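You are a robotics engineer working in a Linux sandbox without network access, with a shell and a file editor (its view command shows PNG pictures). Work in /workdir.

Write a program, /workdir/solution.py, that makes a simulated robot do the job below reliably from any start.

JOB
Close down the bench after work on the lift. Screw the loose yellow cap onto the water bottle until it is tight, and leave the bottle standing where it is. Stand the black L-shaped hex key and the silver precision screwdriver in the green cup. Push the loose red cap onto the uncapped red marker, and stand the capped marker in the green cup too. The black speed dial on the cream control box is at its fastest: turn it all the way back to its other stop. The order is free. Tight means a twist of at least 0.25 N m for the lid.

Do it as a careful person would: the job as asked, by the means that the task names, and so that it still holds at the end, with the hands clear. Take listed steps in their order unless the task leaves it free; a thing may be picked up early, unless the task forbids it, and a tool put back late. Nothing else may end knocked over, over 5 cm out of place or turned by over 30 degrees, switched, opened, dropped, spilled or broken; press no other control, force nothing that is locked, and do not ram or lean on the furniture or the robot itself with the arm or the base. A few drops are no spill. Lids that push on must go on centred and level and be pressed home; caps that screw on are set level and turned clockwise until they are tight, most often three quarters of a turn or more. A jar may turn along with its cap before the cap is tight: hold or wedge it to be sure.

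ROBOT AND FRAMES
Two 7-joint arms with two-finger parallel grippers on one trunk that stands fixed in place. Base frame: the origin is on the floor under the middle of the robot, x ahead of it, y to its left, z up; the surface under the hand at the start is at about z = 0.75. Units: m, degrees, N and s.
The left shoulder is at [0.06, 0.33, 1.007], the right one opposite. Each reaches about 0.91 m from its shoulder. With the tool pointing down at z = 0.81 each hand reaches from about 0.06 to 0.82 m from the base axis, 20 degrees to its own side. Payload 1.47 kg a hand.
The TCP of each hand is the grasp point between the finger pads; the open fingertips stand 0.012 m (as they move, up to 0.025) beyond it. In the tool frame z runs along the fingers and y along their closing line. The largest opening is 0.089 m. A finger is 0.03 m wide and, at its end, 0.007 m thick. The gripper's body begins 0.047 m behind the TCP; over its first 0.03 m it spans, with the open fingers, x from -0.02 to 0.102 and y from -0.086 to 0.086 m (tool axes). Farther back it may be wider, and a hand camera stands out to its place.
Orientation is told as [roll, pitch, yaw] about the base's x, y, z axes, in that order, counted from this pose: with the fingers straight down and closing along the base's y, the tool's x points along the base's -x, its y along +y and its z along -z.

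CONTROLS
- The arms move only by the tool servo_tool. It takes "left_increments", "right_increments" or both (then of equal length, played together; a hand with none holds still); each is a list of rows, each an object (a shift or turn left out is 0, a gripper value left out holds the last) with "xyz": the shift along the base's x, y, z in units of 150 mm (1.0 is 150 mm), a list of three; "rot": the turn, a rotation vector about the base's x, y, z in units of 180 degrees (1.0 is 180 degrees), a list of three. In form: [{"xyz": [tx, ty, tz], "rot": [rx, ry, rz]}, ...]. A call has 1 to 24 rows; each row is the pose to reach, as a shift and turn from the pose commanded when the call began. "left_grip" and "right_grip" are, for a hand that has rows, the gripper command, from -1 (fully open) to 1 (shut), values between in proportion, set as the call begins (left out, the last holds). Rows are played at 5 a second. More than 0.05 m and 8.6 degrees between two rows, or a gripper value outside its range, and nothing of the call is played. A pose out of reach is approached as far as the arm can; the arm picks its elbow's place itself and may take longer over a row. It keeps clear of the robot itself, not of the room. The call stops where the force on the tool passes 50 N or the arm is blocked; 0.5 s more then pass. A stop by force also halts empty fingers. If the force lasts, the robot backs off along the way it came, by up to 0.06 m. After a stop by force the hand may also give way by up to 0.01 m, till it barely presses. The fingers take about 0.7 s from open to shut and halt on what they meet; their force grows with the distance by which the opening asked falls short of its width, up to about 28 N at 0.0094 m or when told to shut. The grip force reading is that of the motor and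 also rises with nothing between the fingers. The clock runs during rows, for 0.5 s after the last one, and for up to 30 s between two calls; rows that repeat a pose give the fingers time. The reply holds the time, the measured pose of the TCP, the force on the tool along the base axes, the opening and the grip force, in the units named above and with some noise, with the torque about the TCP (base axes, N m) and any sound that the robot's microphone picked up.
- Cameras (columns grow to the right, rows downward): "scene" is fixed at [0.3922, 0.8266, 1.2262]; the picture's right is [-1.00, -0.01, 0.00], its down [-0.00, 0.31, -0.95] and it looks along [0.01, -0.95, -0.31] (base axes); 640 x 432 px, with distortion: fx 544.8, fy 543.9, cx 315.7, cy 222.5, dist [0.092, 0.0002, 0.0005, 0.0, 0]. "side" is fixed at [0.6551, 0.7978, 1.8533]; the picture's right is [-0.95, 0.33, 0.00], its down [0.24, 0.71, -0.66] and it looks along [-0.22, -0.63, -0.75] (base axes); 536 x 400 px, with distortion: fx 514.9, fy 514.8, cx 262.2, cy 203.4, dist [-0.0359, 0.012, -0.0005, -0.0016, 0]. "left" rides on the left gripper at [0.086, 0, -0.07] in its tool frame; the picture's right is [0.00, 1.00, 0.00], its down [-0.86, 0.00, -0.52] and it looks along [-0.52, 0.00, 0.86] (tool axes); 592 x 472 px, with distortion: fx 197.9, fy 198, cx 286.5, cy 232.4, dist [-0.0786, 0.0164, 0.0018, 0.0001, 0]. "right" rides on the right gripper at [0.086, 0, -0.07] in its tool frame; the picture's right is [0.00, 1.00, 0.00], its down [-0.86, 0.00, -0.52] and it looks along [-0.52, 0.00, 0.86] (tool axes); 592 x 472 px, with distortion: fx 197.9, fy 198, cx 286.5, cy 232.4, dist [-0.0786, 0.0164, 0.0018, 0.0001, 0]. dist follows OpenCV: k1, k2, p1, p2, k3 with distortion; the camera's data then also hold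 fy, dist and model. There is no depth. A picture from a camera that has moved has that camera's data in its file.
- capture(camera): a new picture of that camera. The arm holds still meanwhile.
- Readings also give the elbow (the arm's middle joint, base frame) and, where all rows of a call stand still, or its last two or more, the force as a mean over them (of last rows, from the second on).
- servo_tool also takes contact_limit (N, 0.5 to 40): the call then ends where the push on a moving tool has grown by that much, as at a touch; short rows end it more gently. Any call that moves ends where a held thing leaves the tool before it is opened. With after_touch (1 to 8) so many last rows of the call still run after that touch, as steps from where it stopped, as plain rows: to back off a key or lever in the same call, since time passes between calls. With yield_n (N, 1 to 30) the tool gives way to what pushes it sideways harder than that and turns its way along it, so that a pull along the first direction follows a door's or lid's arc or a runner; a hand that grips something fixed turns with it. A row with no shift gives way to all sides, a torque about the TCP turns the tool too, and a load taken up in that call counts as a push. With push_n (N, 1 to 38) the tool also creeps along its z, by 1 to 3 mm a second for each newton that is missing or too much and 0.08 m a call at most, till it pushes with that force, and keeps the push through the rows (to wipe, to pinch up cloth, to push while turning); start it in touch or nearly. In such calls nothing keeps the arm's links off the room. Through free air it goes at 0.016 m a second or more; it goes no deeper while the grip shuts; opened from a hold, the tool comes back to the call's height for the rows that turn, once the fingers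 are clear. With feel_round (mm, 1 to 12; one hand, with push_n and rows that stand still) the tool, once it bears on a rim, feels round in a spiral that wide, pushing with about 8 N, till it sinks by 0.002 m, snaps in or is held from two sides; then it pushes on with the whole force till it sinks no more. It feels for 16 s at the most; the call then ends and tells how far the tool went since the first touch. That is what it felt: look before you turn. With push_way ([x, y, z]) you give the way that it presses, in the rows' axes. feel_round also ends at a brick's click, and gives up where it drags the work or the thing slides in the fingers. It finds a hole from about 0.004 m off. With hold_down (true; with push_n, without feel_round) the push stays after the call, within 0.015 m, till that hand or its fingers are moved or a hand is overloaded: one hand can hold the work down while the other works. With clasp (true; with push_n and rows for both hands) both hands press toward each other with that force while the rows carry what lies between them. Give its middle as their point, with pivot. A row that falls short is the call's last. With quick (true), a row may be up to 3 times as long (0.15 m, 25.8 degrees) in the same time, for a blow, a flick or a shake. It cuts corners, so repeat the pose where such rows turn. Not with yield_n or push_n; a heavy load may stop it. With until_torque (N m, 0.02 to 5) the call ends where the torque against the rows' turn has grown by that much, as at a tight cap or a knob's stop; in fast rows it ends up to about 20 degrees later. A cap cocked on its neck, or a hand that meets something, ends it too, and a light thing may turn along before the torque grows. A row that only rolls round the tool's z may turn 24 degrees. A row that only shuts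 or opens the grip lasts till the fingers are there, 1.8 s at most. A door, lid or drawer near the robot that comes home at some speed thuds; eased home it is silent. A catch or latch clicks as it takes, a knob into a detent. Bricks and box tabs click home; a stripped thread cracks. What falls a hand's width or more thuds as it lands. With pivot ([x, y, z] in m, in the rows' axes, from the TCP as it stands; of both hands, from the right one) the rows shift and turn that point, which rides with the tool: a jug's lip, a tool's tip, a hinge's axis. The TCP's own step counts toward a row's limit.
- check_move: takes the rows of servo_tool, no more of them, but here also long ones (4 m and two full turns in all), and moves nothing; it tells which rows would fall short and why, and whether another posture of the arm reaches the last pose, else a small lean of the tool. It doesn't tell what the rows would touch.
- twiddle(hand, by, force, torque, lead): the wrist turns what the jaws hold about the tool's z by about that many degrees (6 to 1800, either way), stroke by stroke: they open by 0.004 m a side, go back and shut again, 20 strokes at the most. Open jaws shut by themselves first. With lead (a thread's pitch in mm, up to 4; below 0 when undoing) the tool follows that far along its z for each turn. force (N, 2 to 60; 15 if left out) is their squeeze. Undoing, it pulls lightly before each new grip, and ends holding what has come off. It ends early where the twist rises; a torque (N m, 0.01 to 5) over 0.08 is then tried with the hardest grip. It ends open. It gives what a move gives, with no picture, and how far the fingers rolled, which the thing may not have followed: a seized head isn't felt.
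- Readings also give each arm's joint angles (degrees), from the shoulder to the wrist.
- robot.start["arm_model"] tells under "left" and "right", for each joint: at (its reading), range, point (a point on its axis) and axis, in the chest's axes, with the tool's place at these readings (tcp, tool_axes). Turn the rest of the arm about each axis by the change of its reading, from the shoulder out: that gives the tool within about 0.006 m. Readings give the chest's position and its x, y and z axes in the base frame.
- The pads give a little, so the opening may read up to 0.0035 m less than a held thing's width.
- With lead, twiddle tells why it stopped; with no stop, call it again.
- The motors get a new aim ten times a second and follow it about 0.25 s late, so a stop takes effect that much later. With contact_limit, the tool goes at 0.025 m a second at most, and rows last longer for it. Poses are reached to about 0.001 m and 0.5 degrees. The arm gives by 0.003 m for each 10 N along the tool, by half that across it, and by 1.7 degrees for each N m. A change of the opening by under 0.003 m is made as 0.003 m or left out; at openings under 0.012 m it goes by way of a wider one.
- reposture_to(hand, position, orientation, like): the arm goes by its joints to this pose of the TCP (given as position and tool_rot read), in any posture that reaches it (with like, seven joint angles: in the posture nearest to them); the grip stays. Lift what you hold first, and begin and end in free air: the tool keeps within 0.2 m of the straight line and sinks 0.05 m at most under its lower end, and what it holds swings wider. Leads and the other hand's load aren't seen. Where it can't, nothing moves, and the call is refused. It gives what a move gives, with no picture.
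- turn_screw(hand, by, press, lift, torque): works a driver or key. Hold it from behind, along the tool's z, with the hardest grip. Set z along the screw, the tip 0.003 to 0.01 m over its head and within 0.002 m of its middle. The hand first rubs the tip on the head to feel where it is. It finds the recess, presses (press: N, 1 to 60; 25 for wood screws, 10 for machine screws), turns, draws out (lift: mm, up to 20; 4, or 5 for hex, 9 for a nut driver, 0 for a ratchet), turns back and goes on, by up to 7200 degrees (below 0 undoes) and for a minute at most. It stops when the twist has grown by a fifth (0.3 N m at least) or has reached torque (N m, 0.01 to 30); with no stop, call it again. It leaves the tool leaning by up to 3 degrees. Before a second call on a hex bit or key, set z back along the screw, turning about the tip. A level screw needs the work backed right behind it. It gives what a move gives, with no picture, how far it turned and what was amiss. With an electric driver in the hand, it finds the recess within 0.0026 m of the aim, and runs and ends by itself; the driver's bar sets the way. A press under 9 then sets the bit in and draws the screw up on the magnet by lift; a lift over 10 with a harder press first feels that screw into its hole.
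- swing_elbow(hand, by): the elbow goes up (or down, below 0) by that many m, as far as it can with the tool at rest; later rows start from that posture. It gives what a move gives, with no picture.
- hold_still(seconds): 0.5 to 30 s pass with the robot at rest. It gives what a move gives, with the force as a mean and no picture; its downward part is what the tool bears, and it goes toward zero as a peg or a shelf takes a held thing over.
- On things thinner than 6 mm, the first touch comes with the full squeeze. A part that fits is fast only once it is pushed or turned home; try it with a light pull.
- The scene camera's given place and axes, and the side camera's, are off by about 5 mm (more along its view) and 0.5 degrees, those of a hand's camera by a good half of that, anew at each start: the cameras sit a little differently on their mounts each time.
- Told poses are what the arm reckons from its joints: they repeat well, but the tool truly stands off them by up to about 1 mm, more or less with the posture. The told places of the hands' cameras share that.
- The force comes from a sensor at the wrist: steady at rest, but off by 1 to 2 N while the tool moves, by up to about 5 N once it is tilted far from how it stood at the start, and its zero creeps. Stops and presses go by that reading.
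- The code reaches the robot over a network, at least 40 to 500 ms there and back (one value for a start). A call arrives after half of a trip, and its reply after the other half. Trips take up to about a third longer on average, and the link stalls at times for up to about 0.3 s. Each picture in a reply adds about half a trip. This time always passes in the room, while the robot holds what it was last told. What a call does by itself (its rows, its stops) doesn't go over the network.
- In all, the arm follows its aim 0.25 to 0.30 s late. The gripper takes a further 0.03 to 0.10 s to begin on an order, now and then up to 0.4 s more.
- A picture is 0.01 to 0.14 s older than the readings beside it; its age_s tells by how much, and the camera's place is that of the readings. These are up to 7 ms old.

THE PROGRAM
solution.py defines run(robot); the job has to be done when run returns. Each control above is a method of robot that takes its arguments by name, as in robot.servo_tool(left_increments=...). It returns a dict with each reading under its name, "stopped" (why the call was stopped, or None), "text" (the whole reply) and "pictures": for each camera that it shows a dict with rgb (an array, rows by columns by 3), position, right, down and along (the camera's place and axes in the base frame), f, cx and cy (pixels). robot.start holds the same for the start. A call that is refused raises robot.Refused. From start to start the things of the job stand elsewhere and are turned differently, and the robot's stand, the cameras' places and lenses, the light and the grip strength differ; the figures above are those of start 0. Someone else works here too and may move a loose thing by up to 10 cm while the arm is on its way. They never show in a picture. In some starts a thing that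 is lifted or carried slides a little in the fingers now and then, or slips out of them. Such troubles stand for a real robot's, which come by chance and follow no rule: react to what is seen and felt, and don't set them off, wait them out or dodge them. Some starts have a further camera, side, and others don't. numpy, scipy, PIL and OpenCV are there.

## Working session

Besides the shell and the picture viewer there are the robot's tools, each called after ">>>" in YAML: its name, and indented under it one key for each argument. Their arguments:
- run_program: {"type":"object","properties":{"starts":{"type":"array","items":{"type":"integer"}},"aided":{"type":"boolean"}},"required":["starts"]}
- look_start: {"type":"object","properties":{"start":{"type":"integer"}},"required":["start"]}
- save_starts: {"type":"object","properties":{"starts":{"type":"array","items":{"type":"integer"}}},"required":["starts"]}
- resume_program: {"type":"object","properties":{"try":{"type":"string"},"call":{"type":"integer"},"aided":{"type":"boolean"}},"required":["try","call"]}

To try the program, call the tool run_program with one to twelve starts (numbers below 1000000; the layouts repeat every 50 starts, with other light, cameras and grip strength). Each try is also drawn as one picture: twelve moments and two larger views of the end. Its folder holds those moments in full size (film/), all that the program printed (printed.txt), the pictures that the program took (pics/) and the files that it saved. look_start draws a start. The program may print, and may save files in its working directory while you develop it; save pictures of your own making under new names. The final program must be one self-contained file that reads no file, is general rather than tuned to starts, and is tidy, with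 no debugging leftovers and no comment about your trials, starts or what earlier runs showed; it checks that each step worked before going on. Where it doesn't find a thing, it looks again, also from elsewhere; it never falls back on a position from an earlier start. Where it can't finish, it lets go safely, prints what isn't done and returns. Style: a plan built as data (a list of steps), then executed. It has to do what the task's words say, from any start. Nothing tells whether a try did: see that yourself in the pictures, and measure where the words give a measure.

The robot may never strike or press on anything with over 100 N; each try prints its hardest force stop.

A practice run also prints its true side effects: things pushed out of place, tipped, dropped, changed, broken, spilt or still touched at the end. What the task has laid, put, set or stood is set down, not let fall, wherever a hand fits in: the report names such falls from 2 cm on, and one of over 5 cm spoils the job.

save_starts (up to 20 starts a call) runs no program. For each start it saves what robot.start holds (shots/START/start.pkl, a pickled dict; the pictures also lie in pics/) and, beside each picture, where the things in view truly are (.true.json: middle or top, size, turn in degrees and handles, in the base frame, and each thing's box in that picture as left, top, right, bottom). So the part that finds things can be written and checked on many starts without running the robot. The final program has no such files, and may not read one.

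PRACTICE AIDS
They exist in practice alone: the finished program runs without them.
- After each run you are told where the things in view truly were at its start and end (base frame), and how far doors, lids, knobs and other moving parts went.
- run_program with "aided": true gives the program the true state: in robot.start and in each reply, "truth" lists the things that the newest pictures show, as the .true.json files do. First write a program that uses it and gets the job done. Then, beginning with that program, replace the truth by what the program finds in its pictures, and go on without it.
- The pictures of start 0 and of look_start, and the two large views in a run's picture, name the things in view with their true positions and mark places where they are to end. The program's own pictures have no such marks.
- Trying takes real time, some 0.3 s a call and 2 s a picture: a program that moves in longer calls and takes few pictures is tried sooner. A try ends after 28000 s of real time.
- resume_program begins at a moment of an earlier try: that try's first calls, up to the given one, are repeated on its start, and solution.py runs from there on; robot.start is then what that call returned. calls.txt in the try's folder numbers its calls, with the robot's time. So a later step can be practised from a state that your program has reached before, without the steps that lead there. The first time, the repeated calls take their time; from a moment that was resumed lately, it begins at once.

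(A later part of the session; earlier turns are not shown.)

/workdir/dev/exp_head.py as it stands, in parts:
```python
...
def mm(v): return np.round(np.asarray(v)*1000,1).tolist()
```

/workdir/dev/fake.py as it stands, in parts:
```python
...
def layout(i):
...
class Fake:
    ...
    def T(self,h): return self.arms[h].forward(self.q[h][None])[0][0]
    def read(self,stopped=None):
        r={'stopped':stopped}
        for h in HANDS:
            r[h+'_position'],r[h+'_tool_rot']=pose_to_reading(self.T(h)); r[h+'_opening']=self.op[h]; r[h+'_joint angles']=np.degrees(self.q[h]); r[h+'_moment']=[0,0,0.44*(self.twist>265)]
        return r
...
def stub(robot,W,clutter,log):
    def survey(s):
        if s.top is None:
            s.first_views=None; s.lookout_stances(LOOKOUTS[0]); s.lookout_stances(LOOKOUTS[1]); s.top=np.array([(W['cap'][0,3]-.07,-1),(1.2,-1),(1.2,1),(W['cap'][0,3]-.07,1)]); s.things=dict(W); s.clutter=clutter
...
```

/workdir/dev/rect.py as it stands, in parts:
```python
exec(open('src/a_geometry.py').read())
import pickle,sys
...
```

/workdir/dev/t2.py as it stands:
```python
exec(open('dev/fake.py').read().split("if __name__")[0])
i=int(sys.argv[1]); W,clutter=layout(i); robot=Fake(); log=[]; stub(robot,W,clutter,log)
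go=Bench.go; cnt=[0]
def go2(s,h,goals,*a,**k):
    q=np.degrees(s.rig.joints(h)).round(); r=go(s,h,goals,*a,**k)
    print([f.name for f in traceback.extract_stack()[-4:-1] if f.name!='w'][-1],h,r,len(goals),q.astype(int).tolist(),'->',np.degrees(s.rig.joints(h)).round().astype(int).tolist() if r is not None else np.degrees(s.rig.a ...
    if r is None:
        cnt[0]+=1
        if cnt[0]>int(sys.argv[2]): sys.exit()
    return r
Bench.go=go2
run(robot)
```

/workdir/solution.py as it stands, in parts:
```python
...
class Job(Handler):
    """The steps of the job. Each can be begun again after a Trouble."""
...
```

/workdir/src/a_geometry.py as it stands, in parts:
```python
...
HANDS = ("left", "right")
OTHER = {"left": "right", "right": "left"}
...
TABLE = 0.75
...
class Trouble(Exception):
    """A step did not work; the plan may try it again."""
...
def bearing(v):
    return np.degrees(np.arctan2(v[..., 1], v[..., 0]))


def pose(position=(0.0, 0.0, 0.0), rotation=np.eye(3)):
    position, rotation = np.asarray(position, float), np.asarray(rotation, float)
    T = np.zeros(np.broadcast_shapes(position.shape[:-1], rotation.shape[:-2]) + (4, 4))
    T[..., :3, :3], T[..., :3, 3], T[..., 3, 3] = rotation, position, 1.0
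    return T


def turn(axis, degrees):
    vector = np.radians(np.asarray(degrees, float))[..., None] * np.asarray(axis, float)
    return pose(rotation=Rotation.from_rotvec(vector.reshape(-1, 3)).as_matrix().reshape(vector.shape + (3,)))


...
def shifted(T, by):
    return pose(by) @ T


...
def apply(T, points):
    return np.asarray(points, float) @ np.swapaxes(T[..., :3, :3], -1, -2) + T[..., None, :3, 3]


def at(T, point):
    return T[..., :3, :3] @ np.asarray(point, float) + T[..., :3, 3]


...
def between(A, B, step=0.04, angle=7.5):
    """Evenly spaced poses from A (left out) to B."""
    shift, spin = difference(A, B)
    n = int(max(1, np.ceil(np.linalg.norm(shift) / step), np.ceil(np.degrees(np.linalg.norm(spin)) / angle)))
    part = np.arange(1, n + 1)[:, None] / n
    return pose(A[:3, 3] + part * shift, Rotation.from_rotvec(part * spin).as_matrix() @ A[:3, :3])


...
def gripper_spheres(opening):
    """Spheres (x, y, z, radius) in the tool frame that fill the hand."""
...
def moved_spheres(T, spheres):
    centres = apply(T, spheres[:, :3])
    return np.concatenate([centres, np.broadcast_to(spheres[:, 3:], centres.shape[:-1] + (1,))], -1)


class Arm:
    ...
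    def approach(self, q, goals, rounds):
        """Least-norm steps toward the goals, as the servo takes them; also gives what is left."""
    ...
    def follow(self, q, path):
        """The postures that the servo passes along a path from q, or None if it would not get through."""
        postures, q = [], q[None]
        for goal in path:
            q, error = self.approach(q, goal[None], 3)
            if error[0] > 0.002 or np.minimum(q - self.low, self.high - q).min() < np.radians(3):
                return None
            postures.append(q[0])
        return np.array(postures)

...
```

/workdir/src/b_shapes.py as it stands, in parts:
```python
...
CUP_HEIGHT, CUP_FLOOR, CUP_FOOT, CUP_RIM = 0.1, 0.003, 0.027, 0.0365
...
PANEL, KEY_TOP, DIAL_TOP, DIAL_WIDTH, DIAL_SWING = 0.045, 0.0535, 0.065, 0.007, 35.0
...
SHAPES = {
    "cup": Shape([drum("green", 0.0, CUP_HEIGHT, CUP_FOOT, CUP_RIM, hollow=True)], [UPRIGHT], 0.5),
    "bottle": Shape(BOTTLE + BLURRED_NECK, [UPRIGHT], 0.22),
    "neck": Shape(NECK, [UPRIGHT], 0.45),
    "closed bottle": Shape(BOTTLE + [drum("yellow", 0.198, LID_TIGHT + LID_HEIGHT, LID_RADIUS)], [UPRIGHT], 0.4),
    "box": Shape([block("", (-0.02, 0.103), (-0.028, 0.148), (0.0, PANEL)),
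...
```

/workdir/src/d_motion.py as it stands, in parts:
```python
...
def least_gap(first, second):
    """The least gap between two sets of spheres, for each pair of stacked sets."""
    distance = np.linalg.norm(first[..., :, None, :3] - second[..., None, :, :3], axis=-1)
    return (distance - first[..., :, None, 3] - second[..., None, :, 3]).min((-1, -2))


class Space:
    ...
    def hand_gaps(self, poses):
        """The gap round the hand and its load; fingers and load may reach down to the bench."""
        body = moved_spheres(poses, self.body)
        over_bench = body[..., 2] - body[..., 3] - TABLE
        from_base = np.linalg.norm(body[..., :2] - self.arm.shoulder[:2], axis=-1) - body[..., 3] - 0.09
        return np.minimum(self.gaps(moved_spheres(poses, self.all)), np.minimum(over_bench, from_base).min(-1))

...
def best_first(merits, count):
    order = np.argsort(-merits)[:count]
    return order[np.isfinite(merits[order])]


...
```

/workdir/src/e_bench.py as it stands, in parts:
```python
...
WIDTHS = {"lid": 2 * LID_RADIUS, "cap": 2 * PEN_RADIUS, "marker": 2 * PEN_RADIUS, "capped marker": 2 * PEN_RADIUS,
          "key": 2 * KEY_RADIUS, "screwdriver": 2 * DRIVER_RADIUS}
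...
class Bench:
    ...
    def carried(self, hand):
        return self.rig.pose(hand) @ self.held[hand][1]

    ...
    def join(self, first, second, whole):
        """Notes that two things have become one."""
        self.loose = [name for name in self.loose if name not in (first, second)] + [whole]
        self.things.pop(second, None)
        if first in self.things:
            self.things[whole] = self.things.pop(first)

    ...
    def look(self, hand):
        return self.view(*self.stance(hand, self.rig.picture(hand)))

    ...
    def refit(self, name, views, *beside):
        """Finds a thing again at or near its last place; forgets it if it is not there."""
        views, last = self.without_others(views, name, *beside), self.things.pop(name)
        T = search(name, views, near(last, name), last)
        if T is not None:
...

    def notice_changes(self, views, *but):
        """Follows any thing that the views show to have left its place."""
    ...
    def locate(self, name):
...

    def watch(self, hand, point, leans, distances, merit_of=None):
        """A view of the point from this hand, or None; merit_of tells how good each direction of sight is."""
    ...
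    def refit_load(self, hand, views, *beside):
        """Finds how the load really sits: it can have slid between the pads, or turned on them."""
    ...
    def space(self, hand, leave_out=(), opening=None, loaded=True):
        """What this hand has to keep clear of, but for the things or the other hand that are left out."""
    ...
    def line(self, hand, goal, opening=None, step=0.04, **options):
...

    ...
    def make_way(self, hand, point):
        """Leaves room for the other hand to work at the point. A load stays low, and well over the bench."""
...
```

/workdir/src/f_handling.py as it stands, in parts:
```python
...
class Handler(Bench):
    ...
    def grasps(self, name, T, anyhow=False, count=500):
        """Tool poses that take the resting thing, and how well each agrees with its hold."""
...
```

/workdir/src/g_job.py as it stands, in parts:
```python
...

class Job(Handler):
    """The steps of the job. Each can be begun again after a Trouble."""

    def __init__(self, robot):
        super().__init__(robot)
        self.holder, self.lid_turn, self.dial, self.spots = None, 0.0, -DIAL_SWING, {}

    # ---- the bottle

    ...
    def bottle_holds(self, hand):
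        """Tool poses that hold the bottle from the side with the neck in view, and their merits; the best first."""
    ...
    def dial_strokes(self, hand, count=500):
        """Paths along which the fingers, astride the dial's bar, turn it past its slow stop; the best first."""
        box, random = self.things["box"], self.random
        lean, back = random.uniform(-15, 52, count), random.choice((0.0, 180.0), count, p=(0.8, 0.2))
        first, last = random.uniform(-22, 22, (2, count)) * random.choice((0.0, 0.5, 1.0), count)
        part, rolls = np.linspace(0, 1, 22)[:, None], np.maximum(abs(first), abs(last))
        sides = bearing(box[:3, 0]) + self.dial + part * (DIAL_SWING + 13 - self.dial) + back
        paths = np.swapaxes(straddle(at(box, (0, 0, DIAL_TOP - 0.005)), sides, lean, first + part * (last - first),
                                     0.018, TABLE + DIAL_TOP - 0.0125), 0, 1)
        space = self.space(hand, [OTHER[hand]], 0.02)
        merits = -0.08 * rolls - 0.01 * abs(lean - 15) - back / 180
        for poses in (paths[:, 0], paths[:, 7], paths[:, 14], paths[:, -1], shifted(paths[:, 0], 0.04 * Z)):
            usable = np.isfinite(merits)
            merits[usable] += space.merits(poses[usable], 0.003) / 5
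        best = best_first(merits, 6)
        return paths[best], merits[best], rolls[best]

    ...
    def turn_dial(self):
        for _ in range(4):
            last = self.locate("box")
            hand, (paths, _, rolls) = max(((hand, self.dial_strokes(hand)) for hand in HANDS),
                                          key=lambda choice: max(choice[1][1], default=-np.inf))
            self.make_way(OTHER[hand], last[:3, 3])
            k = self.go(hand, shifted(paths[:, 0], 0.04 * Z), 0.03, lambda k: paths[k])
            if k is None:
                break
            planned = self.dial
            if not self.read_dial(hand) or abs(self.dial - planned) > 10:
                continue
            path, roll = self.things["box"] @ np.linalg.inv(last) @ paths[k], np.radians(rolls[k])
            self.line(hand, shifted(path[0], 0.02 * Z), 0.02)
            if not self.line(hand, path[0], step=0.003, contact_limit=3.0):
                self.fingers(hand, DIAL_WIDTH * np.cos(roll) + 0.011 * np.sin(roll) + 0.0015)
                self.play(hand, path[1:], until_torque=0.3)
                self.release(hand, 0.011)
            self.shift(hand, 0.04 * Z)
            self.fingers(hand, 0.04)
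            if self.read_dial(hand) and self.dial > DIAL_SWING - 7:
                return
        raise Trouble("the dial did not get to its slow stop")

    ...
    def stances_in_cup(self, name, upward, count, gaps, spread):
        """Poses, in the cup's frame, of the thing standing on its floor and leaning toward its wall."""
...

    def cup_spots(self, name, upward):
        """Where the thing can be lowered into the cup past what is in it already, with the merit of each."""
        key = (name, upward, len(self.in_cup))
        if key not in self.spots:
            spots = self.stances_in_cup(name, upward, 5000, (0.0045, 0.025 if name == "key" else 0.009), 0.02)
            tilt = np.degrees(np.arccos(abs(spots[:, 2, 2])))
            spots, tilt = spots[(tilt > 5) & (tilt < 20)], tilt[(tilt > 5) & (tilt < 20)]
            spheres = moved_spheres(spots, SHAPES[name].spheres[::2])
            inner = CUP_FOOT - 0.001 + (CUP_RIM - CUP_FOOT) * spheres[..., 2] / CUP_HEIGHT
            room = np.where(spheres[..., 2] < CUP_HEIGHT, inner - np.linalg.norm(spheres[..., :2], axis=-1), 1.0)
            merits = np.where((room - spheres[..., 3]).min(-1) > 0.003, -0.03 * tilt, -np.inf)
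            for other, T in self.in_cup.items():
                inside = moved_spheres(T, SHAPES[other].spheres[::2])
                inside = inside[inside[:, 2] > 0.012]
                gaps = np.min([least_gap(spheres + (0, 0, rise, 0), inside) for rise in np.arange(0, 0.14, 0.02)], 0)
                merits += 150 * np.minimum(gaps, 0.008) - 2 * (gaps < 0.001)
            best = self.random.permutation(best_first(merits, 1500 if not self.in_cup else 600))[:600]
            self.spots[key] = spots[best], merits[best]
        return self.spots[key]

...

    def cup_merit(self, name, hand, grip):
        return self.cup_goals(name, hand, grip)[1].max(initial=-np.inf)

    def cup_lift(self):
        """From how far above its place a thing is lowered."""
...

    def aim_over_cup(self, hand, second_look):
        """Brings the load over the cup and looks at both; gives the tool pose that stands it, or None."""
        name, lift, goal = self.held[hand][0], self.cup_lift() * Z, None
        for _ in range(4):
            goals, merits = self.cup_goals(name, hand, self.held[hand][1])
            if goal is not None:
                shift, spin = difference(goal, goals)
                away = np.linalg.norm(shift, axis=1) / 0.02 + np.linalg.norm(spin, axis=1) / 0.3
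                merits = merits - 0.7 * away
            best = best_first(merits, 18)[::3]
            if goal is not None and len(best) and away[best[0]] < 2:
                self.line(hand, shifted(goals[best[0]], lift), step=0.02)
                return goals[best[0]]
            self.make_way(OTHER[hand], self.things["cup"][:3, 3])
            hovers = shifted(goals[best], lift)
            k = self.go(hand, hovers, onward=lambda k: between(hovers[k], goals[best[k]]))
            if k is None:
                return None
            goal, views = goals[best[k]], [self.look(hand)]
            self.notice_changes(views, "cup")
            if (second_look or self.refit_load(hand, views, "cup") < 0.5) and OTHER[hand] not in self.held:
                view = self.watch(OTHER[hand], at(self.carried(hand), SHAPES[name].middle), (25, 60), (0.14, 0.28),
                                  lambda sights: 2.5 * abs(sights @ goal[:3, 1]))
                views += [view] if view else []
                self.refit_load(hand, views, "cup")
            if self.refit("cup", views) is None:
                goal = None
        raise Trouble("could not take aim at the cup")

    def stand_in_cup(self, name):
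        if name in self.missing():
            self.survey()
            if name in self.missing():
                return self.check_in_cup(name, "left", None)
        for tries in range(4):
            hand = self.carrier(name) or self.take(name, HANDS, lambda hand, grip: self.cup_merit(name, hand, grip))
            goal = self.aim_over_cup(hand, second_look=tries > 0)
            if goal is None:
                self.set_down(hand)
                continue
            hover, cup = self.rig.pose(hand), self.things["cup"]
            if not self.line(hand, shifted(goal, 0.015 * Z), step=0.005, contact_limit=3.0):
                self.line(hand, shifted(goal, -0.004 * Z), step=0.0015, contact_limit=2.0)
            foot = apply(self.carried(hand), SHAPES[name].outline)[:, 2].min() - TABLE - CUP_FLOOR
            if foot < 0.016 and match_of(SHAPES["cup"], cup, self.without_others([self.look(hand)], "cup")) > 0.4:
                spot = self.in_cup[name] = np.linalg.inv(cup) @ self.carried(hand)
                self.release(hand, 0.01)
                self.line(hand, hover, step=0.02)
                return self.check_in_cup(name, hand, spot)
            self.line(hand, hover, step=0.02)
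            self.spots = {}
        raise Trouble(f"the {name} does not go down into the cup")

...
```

```bash
cd /workdir && cat > dev/t3.py <<'E'
exec(open('dev/fake.py').read().split("if __name__")[0])
for i in eval(sys.argv[1]):
    W,clutter=layout(i); robot=Fake(); log=[]; stub(robot,W,clutter,log); job=Job(robot); job.survey(); T=W['key']
    poses,merits=job.grasps('key',T); o=[]
    for h in HANDS:
        m=job.space(h,['key',OTHER[h]],0.0216).merits(poses); g=job.space(h,['key',OTHER[h]],0.0216).hand_gaps(poses)
        for k in(0,1):
            sl=slice(500*k,500*k+500); b=500*k+np.argmax((m+merits)[sl] if np.isfinite(m[sl]).any() else merits[sl])
            o.append('%s%d free%d ok%d cup%.1f'%(h[0],k,(g[sl]>.004).sum(),np.isfinite(m[sl]).sum(),job.cup_merit('key',h,np.linalg.inv(poses[b])@T)))
    print(i,np.round(T[:2,3],2),int(bearing(T[:3,2])),'cup',np.round(W['cup'][:2,3],2),'bot',np.round(W['bottle'][:2,3],2),' | '.join(o))
E
export OMP_NUM_THREADS=1; (python dev/t3.py "[0,1,3,4,5,19,20,26]" & timeout 100 python dev/t2.py 5 0 | tail -4 | cut -c1-230 > dev/f2.txt; wait; cat dev/f2.txt)
```

```text
0 [0.36 0.14] -94 cup [ 0.44 -0.02] bot [ 0.53 -0.03] l0 free0 ok0 cup2.2 | l1 free286 ok286 cup-inf | r0 free0 ok0 cup2.3 | r1 free286 ok221 cup-inf
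1 [0.49 0.36] 177 cup [ 0.57 -0.15] bot [ 0.4  -0.15] l0 free485 ok0 cup2.2 | l1 free500 ok0 cup-inf | r0 free500 ok0 cup2.3 | r1 free500 ok0 cup-inf
3 [0.48 0.36] -98 cup [0.57 0.1 ] bot [0.46 0.17] l0 free0 ok0 cup2.4 | l1 free500 ok500 cup-inf | r0 free0 ok0 cup2.2 | r1 free500 ok0 cup-inf
4 [0.42 0.1 ] 66 cup [0.62 0.08] bot [ 0.49 -0.06] l0 free112 ok112 cup2.8 | l1 free500 ok500 cup-inf | r0 free112 ok0 cup2.2 | r1 free500 ok186 cup-inf
5 [0.44 0.22] 13 cup [0.57 0.1 ] bot [ 0.48 -0.03] l0 free0 ok0 cup2.4 | l1 free500 ok500 cup-inf | r0 free0 ok0 cup2.2 | r1 free500 ok500 cup-inf
19 [0.47 0.17] -77 cup [0.62 0.19] bot [ 0.53 -0.1 ] l0 free0 ok0 cup2.4 | l1 free391 ok391 cup-inf | r0 free0 ok0 cup1.9 | r1 free391 ok0 cup-inf
20 [0.53 0.37] 78 cup [0.54 0.16] bot [ 0.34 -0.1 ] l0 free500 ok500 cup2.4 | l1 free500 ok500 cup-inf | r0 free500 ok0 cup2.2 | r1 free500 ok0 cup-inf
26 [0.48 0.26] 12 cup [0.43 0.12] bot [ 0.41 -0.04] l0 free0 ok0 cup2.4 | l1 free344 ok344 cup-inf | r0 free0 ok0 cup2.3 | r1 free344 ok344 cup-inf
grip_lid right 0 10 [16, 10, 21, 103, -4, 68, -72] -> [11, 9, 27, 100, -4, 72, -157]
park right 0 3 [28, 8, 8, 99, -1, 73, 113] -> [7, -41, -30, 128, -19, 89, 53]
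turn_dial left 0 6 [38, 47, 45, 113, -100, 115, 149] -> [-11, 56, 50, 76, -51, 44, 18]
hover_over left None 5 [26, 73, 21, 22, -45, 86, 89] -> [[13.0, 4.0, -0.0, 134.0, -0.0, 41.0, 28.0], [13.0, 3.0, -0.0, 135.0, -1.0, 40.0, 28.0]]
```

```bash
cd /workdir && cat > dev/t4.py <<'E'
exec(open('dev/fake.py').read().split("if __name__")[0])
W,clutter=layout(4); robot=Fake(); log=[]; stub(robot,W,clutter,log); job=Job(robot); job.survey(); T=W['key']
poses,merits=job.grasps('key',T)
for k in(0,1):
    b=500*k+merits[500*k:500*k+500].argmax(); grip=np.linalg.inv(poses[b])@T; up=1.0 if np.linalg.inv(grip)[2,3]>SHAPES['key'].middle[2] else -1.0
    spots,m=job.cup_spots('key',up); space=job.space('left',['key','right'],0.0156,False)
    for short in(0,.012):
        goals=shifted(W['cup']@spots@np.linalg.inv(grip),short*Z); g=space.hand_gaps(goals)
        print(k,up,len(spots),mm(np.linalg.inv(grip)[:3,3]),short,mm(np.percentile(g,[50,90,100])) if len(g) else 0,np.isfinite(space.merits(goals)).sum())
E
python dev/t4.py
```

```text
Traceback (most recent call last):
  File "/workdir/dev/t4.py", line 9, in <module>
    print(k,up,len(spots),mm(np.linalg.inv(grip)[:3,3]),short,mm(np.percentile(g,[50,90,100])) if len(g) else 0,np.isfinite(space.merits(goals)).sum())
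                          ^^
NameError: name 'mm' is not defined. Did you mean: 'm'?
```

```bash
cd /workdir && sed -i '1a mm=lambda v:np.round(np.asarray(v)*1e3,1).tolist()' dev/t4.py && python dev/t4.py
```

```text
0 1.0 550 [-0.0, -27.1, 92.2] 0 [-3.8, -0.7, 8.5] 14
0 1.0 550 [-0.0, -27.1, 92.2] 0.012 [-2.7, 5.7, 13.3] 57
1 -1.0 600 [0.0, -27.4, 5.1] 0 [-4.9, -3.7, -1.7] 0
1 -1.0 600 [0.0, -27.4, 5.1] 0.012 [-4.0, -2.5, 1.4] 0
```

```bash
cd /workdir && python - <<'E'
p='src/g_job.py'; s=open(p).read()
old=s[s.index('    def cup_spots(self'):s.index('    def cup_merit(self')]
new='''    def cup_spots(self, name, grip, short):
        """Poses, in the cup's frame, in which the thing and the hand keep clear of its wall, and their merits."""
        shape, hand = SHAPES[name], gripper_spheres(WIDTHS[name] + 0.01)
        upward = 1.0 if np.linalg.inv(grip)[2, 3] > shape.middle[2] else -1.0
        spots = shifted(self.stances_in_cup(name, upward, 4000, (0.0045, 0.025), 0.02), short * Z)
        tilt = np.degrees(np.arccos(abs(spots[:, 2, 2])))
        room = inside_cup(moved_spheres(spots, shape.spheres[::2]))
        fits = (tilt > 4) & (tilt < 22) & (room > 0.003)
        spots, room, tools = spots[fits], room[fits], spots[fits] @ np.linalg.inv(grip)
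        gaps = from_cup_wall(moved_spheres(tools, hand))
        merits = 150 * np.minimum(gaps, 0.012) + 60 * np.minimum(room, 0.007) - tools[:, 2, 2] - 0.03 * tilt[fits]
        best = best_first(np.where(gaps > 0.004, merits + self.random.uniform(0, 0.5, len(gaps)), -np.inf), 30)
        spots = (turn(Z, self.random.uniform(0, 15, (len(best), 1)) + np.arange(0, 360, 15)) @ spots[best, None])
        spots, merits = spots.reshape(-1, 4, 4), np.repeat(-0.03 * tilt[fits][best], 24) - 150 * short
        for other, T in self.in_cup.items():
            inside = moved_spheres(T, SHAPES[other].spheres[::2])
            spheres, inside = moved_spheres(spots, shape.spheres[::2]), inside[inside[:, 2] > 0.012]
            gaps = np.min([least_gap(spheres + (0, 0, rise, 0), inside) for rise in np.arange(0, 0.14, 0.02)], 0)
            merits += 150 * np.minimum(gaps, 0.008) - 2 * (gaps < 0.001)
        return spots, merits

    def cup_goals(self, name, hand, grip):
        """Tool poses that stand the thing in the cup, or as nearly as the hand fits in, and the merit of each."""
        cup, space = self.locate("cup"), self.space(hand, [name, "marker", "cap", OTHER[hand]], WIDTHS[name] + 0.01, False)
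        for short in (0.0, 0.01, 0.035)[:2 + bool(self.in_cup and name == "key")]:
            spots, merits = self.cup_spots(name, grip, short)
            goals = cup @ spots @ np.linalg.inv(grip)
            merits += space.merits(goals)
            usable = np.isfinite(merits)
            merits[usable] += 0.3 * space.merits(shifted(goals[usable], self.cup_lift() * Z))
            if np.isfinite(merits).any():
                break
        return goals, merits

'''
s=s.replace(old,new)
s=s.replace('''class Job(Handler):''','''def inside_cup(spheres):
    """By how much the spheres, in the cup's frame, keep inside its wall where they are below its rim."""
    height = spheres[..., 2] / CUP_HEIGHT
    room = CUP_FOOT - 0.001 + (CUP_RIM - CUP_FOOT) * height - np.linalg.norm(spheres[..., :2], axis=-1)
    return np.where(height < 1, room - spheres[..., 3], 1.0).min(-1)


def from_cup_wall(spheres):
    height = np.minimum(spheres[..., 2], CUP_HEIGHT)
    beside = CUP_FOOT + (CUP_RIM - CUP_FOOT) * height / CUP_HEIGHT - np.linalg.norm(spheres[..., :2], axis=-1)
    return (np.hypot(beside, spheres[..., 2] - height) - spheres[..., 3]).min(-1)


class Job(Handler):''')
s=s.replace("self.holder, self.lid_turn, self.dial, self.spots = None, 0.0, -DIAL_SWING, {}","self.holder, self.lid_turn, self.dial = None, 0.0, -DIAL_SWING")
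s=s.replace("            self.spots = {}\n","")
s=s.replace('''            foot = apply(self.carried(hand), SHAPES[name].outline)[:, 2].min() - TABLE - CUP_FLOOR
            if foot < 0.016 and match_of''','''            foot = apply(self.carried(hand), SHAPES[name].outline)[:, 2].min() - TABLE - CUP_FLOOR
            arrived = foot < 0.016 or self.rig.pose(hand)[2, 3] < goal[2, 3] + 0.002
            if arrived and match_of''')
s=s.replace('''        for poses in (paths[:, 0], paths[:, 7], paths[:, 14], paths[:, -1], shifted(paths[:, 0], 0.04 * Z)):
            usable = np.isfinite(merits)
            merits[usable] += space.merits(poses[usable], 0.003) / 5''','''        for k, rise in ((0, 0.0), (7, 0.0), (14, 0.0), (-1, 0.0), (0, 0.04), (-1, 0.04)):
            usable = np.isfinite(merits)
            merits[usable] += space.merits(shifted(paths[usable, k], rise * Z), 0.003) / 6''')
s=s.replace("0.03, lambda k: paths[k])","0.03,\n                        lambda k: np.array([*paths[k], shifted(paths[k, -1], 0.04 * Z)]))")
open(p,'w').write(s)
p='src/a_geometry.py'; s=open(p).read()
s=s.replace('''            q, error = self.approach(q, goal[None], 3)
            if error[0] > 0.002''','''            q, error = self.approach(q, goal[None], 2)
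            if error[0] > 0.001:
                q, error = self.approach(q, goal[None], 6)
            if error[0] > 0.002''')
open(p,'w').write(s)
E
export OMP_NUM_THREADS=1; python dev/t3.py "[0,1,3,4]"; (timeout 500 python dev/fake.py "[0,19,20,22,26,29,1,2]" > dev/f1.txt 2>&1 &  timeout 500 python dev/fake.py "[3,4,5,6,7,8,9,10]" > dev/f2.txt 2>&1; wait); cut -c1-260 dev/f1.txt dev/f2.txt
```

```text
0 [0.36 0.14] -94 cup [ 0.44 -0.02] bot [ 0.53 -0.03] l0 free0 ok0 cup2.6 | l1 free286 ok286 cup1.0 | r0 free0 ok0 cup2.5 | r1 free286 ok221 cup1.1
1 [0.49 0.36] 177 cup [ 0.57 -0.15] bot [ 0.4  -0.15] l0 free485 ok0 cup2.6 | l1 free500 ok0 cup1.2 | r0 free500 ok0 cup2.5 | r1 free500 ok0 cup1.2
3 [0.48 0.36] -98 cup [0.57 0.1 ] bot [0.46 0.17] l0 free0 ok0 cup2.6 | l1 free500 ok500 cup1.2 | r0 free0 ok0 cup2.5 | r1 free500 ok0 cup1.2
4 [0.42 0.1 ] 66 cup [0.62 0.08] bot [ 0.49 -0.06] l0 free112 ok112 cup2.8 | l1 free500 ok500 cup1.2 | r0 free112 ok0 cup2.5 | r1 free500 ok186 cup1.2
0 39s 124c 1288r 0j lid:r0/40 hold:l-112 + dial:l20,0 key:r40/14 cup:r34/9 mark:r10/28 cap:l0/40 cup:l4/13 scre:l15/25 cup:l64/6
     stand the screwdriver in the cup: could not take aim at the cup
19 35s 123c 1243r 0j lid:r0/40 hold:l22 + dial:l35,16 key:l39/14 cup:l38/9 mark:r9/38 cap:l0/40 cup:l4/14 scre:r20/38 cup:r62/4
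20 24s 114c 1076r 1j lid:r0/40 hold:l16 + dial:l22,3 dial:r35,0 key:l48/31 cup:l31/7 mark:r9/38 cap:l0/40 cup:l4/16 scre:l30/16 cup:l56/4
22 29s 115c 1117r 1j lid:l16/40 hold:r113 + dial:l22,3 dial:r35,0 key:r46/25 cup:r33/9 mark:r10/22 cap:l0/40 cup:l4/13 scre:r41/35 cup:r42/4
26 36s 118c 1148r 1j lid:r0/40 hold:l24 + dial:l22,3 dial:r30,3 key:r36/25 cup:r39/8 mark:r44/13 cap:l0/28 cup:l4/14 scre:r29/37 cup:r55/8
29 21s 117c 1134r 2j lid:r0/40 hold:l-128 + dial:l22,3 dial:r30,3 key:l38/15 cup:l42/7 mark:r9/38 cap:l0/40 cup:l5/16 scre:r32/37 cup:r55/7
1 24s 134c 1240r 2j lid:r0/40 hold:l-112 + dial:l28,19 dial:r35,5 key:l0/35 RELAY key:r45/32 cup:r28/10 mark:r8/38 cap:l0/40 cup:l7/16 scre:r19/38 cup:r67/9
2 27s 118c 1114r 1j lid:r0/40 hold:l18 + dial:l20,0 dial:r40,11 key:l47/31 cup:l33/8 mark:r9/38 cap:l0/40 cup:l4/18 scre:r30/37 cup:r54/4
3 31s 120c 1174r 2j lid:r0/40 hold:l51 + dial:l22,3 dial:r35,0 key:l43/32 cup:l34/9 mark:r9/28 cap:l0/16 cup:l4/14 scre:r34/36 cup:r53/9
4 36s 115c 1169r 0j lid:r0/40 hold:l22 + dial:l35,16 key:l43/25 cup:l41/8 mark:r10/15 cap:l0/40 cup:l4/15 scre:r7/17 cup:r78/5
5 45s 116c 1108r 2j lid:r0/40 hold:l22 + dial:l22,3 dial:r27,7 key:r44/14 cup:r41/8 mark:r10/24 cap:l0/40 cup:l5/14 scre:l30/37 cup:l56/16
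6 105s 131c 1247r 1j lid:r0/40 RELAY dial:l21,8 dial:r25,0 key:l0/35 RELAY key:r46/31 cup:r31/9 mark:r6/31 cap:l0/40 cup:l5/16 scre:l32/37 cup:l55/13 lid:r0/40 hold:l-98 RELAY
     screw the lid onto the bottle: found no way to hold the bottle
     screw the lid onto the bottle: found no way to bring the lid to the bottle
     let go: found no place to set down the lid
     NOT done: screw the lid onto the bottle
7 24s 114c 1107r 0j lid:r0/39 hold:l22 + dial:l17,0 dial:r29,0 key:l38/17 cup:l40/8 mark:r8/38 cap:l13/40 cup:l10/20 scre:l6/16 cup:l79/5
8 26s 120c 1106r 5j lid:r0/40 hold:l-7 + dial:l18,0 dial:r17,0 key:l48/30 cup:l28/8 mark:r4/33 cap:l1/40 cup:l5/17 scre:r27/38 cup:r61/12
9 63s 118c 1077r 3j lid:r0/27 hold:l-97 RELAY dial:l18,0 dial:r14,0 key:l3/21 RELAY key:l48/31 cup:l28/9 mark:r5/37 cap:l2/16 cup:l4/17 scre:l51/30 cup:l33/6
     screw the lid onto the bottle: found no way to hold the bottle
     screw the lid onto the bottle: found no way to bring the lid to the bottle
     let go: found no place to set down the lid
     screw the lid onto the bottle: the lid is not to be seen
     NOT done: screw the lid onto the bottle
10 32s 117c 1145r 0j lid:r0/40 hold:l38 + dial:l20,0 key:l47/31 cup:l33/9 mark:r10/22 cap:l0/35 cup:l5/15 scre:r24/38 cup:r61/8
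```

```bash
cd /workdir && python - <<'E'
p='src/g_job.py'; s=open(p).read()
old=s[s.index('    def aim_over_cup(self'):s.index('    def stand_in_cup(self')]
new='''    def aim_over_cup(self, hand, second_look):
        """Brings the load over the cup and looks at both; gives the tool pose that stands it, or None."""
        name, lift = self.held[hand][0], self.cup_lift() * Z
        for _ in range(4):
            goals, merits = self.cup_goals(name, hand, self.held[hand][1])
            goals = goals[best_first(merits, 18)[::3]]
            hovers = shifted(goals, lift)
            self.make_way(OTHER[hand], self.things["cup"][:3, 3])
            k = self.go(hand, hovers, onward=lambda k: between(hovers[k], goals[k]))
            if k is None:
                return None
            spot = np.linalg.inv(self.things["cup"]) @ goals[k] @ self.held[hand][1]
            views = [self.look(hand)]
            self.notice_changes(views, "cup")
            if (second_look or self.refit_load(hand, views, "cup") < 0.5) and OTHER[hand] not in self.held:
                view = self.watch(OTHER[hand], at(self.carried(hand), SHAPES[name].middle), (25, 60), (0.14, 0.28),
                                  lambda sights: 2.5 * abs(sights @ goals[k, :3, 1]))
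                views += [view] if view else []
                self.refit_load(hand, views, "cup")
            if self.refit("cup", views) is not None:
                goal = self.things["cup"] @ spot @ np.linalg.inv(self.held[hand][1])
                room = self.space(hand, opening=WIDTHS[name] + 0.01, loaded=False).hand_gaps(goal)
                if room > 0.002 and np.linalg.norm((goal - goals[k])[:3, 3]) < 0.02:
                    self.line(hand, shifted(goal, lift), step=0.02)
                    return goal
        raise Trouble("could not take aim at the cup")

'''
s=s.replace(old,new)
s=s.replace("merits + self.random.uniform(0, 0.5, len(gaps)), -np.inf), 30)","merits + self.random.random(len(gaps)), -np.inf), 40)")
open(p,'w').write(s)
E
export OMP_NUM_THREADS=1; (timeout 100 python dev/t2.py 6 0 | tail -4 | cut -c1-230 > dev/f1.txt & timeout 100 python dev/t2.py 9 1 | tail -6 | cut -c1-230 > dev/f2.txt; wait; cat dev/f1.txt dev/f2.txt)
cat > dev/t4.py <<'E'
exec(open('dev/fake.py').read().split("if __name__")[0])
for i in eval(sys.argv[1]):
    W,clutter=layout(i); robot=Fake(); log=[]; stub(robot,W,clutter,log); job=Job(robot); job.survey(); o=[]
    for h in HANDS:
        p,m=job.bottle_holds(h); o.append('%s %s %s'%(h[0],np.round(m[:1],1),bearing(p[:,:3,2]).round().astype(int).tolist()[:4]))
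    print(i,'bot',np.round(W['bottle'][:2,3],2),'cup',np.round(W['cup'][:2,3],2),'lid',np.round(W['lid'][:2,3],2),*o)
E
python dev/t4.py "range(30)"
```

```text
park left 0 3 [6, 8, 14, 94, -2, 78, 31] -> [-21, -34, -12, 128, -7, 85, 39]
hover_over right 0 5 [14, 8, 5, 94, -1, 78, 30] -> [2, 33, 13, 92, -8, 56, -67]
make_way right 0 4 [2, 33, 13, 92, -8, 56, -67] -> [33, 50, 9, 62, -7, 68, -8]
hold_bottle left None 8 [-21, -34, -12, 128, -7, 85, 39] -> [[81.0, 47.0, -16.0, 81.0, -99.0, 61.0, 132.0], [81.0, 46.0, -16.0, 81.0, -96.0, 60.0, 130.0]]
hover_over right 0 5 [14, 8, 5, 94, -1, 78, 30] -> [5, 24, 9, 106, -5, 51, -43]
make_way right 0 4 [5, 24, 9, 106, -5, 51, -43] -> [17, 42, 17, 79, -13, 62, -61]
hold_bottle left None 8 [-21, -34, -12, 128, -7, 85, 39] -> [[85.0, 43.0, -14.0, 88.0, -98.0, 67.0, 134.0], [85.0, 42.0, -14.0, 88.0, -96.0, 66.0, 132.0]]
screw the lid onto the bottle: found no way to hold the bottle
hold_bottle left 1 8 [-21, -34, -12, 128, -7, 85, 39] -> [23, 40, 15, 93, 102, 64, -137]
seat_lid right None 8 [17, 42, 17, 79, -13, 62, -61] -> [[4.0, -4.0, -0.0, 115.0, -0.0, 69.0, 9.0], [4.0, -4.0, -0.0, 115.0, -0.0, 69.0, 14.0]]
0 bot [ 0.53 -0.03] cup [ 0.44 -0.02] lid [ 0.65 -0.1 ] l [6.4] [-112, -113, -114, -113] r [6.4] [113, 97, 98, 112]
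1 bot [ 0.4  -0.15] cup [ 0.57 -0.15] lid [ 0.7 -0.2] l [6.4] [-127, -128, -142, -112] r [6.4] [102, 102, -47, 97]
2 bot [ 0.38 -0.08] cup [0.57 0.24] lid [ 0.65 -0.1 ] l [6.3] [19, 18, 16, 17] r [6.4] [-34, -33, -33, 106]
3 bot [0.46 0.17] cup [0.57 0.1 ] lid [ 0.65 -0.15] l [6.4] [-94, -89, -112, -113] r [6.4] [-4, 0, 101, -4]
4 bot [ 0.49 -0.06] cup [0.62 0.08] lid [ 0.7  -0.15] l [6.4] [38, 37, 22, 22] r [6.4] [-38, -41, -41, 113]
5 bot [ 0.48 -0.03] cup [0.57 0.1 ] lid [ 0.65 -0.15] l [6.4] [38, 37, 22, 38] r [6.4] [-38, 113, -36, -36]
6 bot [ 0.57 -0.3 ] cup [ 0.47 -0.11] lid [ 0.65 -0.2 ] l [6.4] [-98, -98, -7, -98] r [] []
7 bot [ 0.46 -0.1 ] cup [0.5  0.28] lid [ 0.6 -0.1] l [6.4] [-112, -127, -128, 22] r [6.4] [-38, -41, -41, 102]
8 bot [ 0.32 -0.21] cup [ 0.45 -0.09] lid [ 0.6 -0.2] l [6.] [-7, -7, -7, -9] r [5.4] [-41, -41]
9 bot [ 0.51 -0.3 ] cup [0.43 0.18] lid [ 0.6 -0.2] l [6.4] [-98, -112, -98, -7] r [] []
10 bot [0.54 0.01] cup [0.48 0.18] lid [ 0.65 -0.1 ] l [6.4] [53, 38, 37, 38] r [6.4] [113, 98, 97, -23]
11 bot [0.42 0.1 ] cup [0.53 0.13] lid [ 0.65 -0.2 ] l [6.4] [36, 34, 42, 55] r [6.4] [127, 129, 112, 113]
12 bot [ 0.46 -0.06] cup [0.49 0.14] lid [ 0.65 -0.15] l [6.4] [22, 22, 38, 38] r [6.4] [-41, -50, -46, 114]
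13 bot [ 0.42 -0.11] cup [0.54 0.14] lid [ 0.65 -0.2 ] l [6.4] [8, -142, 10, -139] r [6.4] [97, -38, -41, -41]
14 bot [ 0.34 -0.14] cup [0.37 0.02] lid [ 0.6 -0.1] l [6.4] [7, 7, -142, 6] r [6.] [106, 105, 102, 102]
15 bot [ 0.38 -0.12] cup [0.52 0.23] lid [ 0.6 -0.2] l [6.4] [8, -129, -129, -126] r [6.4] [-38, -41, -41, 106]
16 bot [ 0.54 -0.09] cup [0.55 0.29] lid [ 0.7  -0.15] l [6.4] [38, 37, 22, 22] r [6.4] [98, 97, 97, 96]
17 bot [ 0.56 -0.05] cup [0.6  0.13] lid [ 0.7  -0.15] l [6.4] [38, 37, 22, 22] r [6.4] [113, 98, 97, 97]
18 bot [ 0.56 -0.27] cup [0.49 0.13] lid [ 0.65 -0.2 ] l [6.4] [-98, -98, -7, 7] r [] []
19 bot [ 0.53 -0.1 ] cup [0.62 0.19] lid [ 0.7  -0.15] l [6.4] [38, 37, 22, 22] r [6.4] [98, 96, 97, 97]
20 bot [ 0.34 -0.1 ] cup [0.54 0.16] lid [ 0.65 -0.15] l [6.3] [16, 14, 16, 15] r [6.4] [-34, -33, -33, -32]
21 bot [ 0.41 -0.02] cup [0.57 0.1 ] lid [ 0.65 -0.15] l [6.4] [28, 34, 34, 34] r [6.4] [115, 115, -34, -33]
22 bot [0.56 0.18] cup [ 0.39 -0.06] lid [ 0.65 -0.15] l [] [] r [6.4] [-22, 113, 98, 97]
23 bot [ 0.53 -0.06] cup [0.54 0.22] lid [ 0.7  -0.15] l [6.4] [38, 37, 22, 22] r [6.4] [113, 98, 97, 97]
24 bot [ 0.35 -0.14] cup [0.52 0.25] lid [ 0.65 -0.15] l [6.4] [-127, -128, 7, 7] r [6.2] [-41, -41, 106, 105]
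25 bot [0.46 0.03] cup [0.6  0.18] lid [ 0.7 -0.1] l [6.4] [36, 34, 38, 40] r [6.4] [113, -23, 112, -24]
26 bot [ 0.41 -0.04] cup [0.43 0.12] lid [ 0.65 -0.15] l [6.3] [28, 26, 23, 25] r [6.4] [-34, -33, -33, -32]
27 bot [ 0.33 -0.2 ] cup [0.41 0.15] lid [ 0.6  -0.15] l [6.1] [-127, -128, -142, -141] r [5.5] [-41, -41, 121, 126]
28 bot [0.61 0.04] cup [0.61 0.23] lid [ 0.7 -0.2] l [6.1] [23, 23, 24, 25] r [6.4] [-22, 98, 97, -23]
29 bot [ 0.37 -0.1 ] cup [ 0.52 -0.08] lid [ 0.65 -0.15] l [6.4] [-127, -128, -125, -123] r [6.4] [-34, -33, -33, -32]
```

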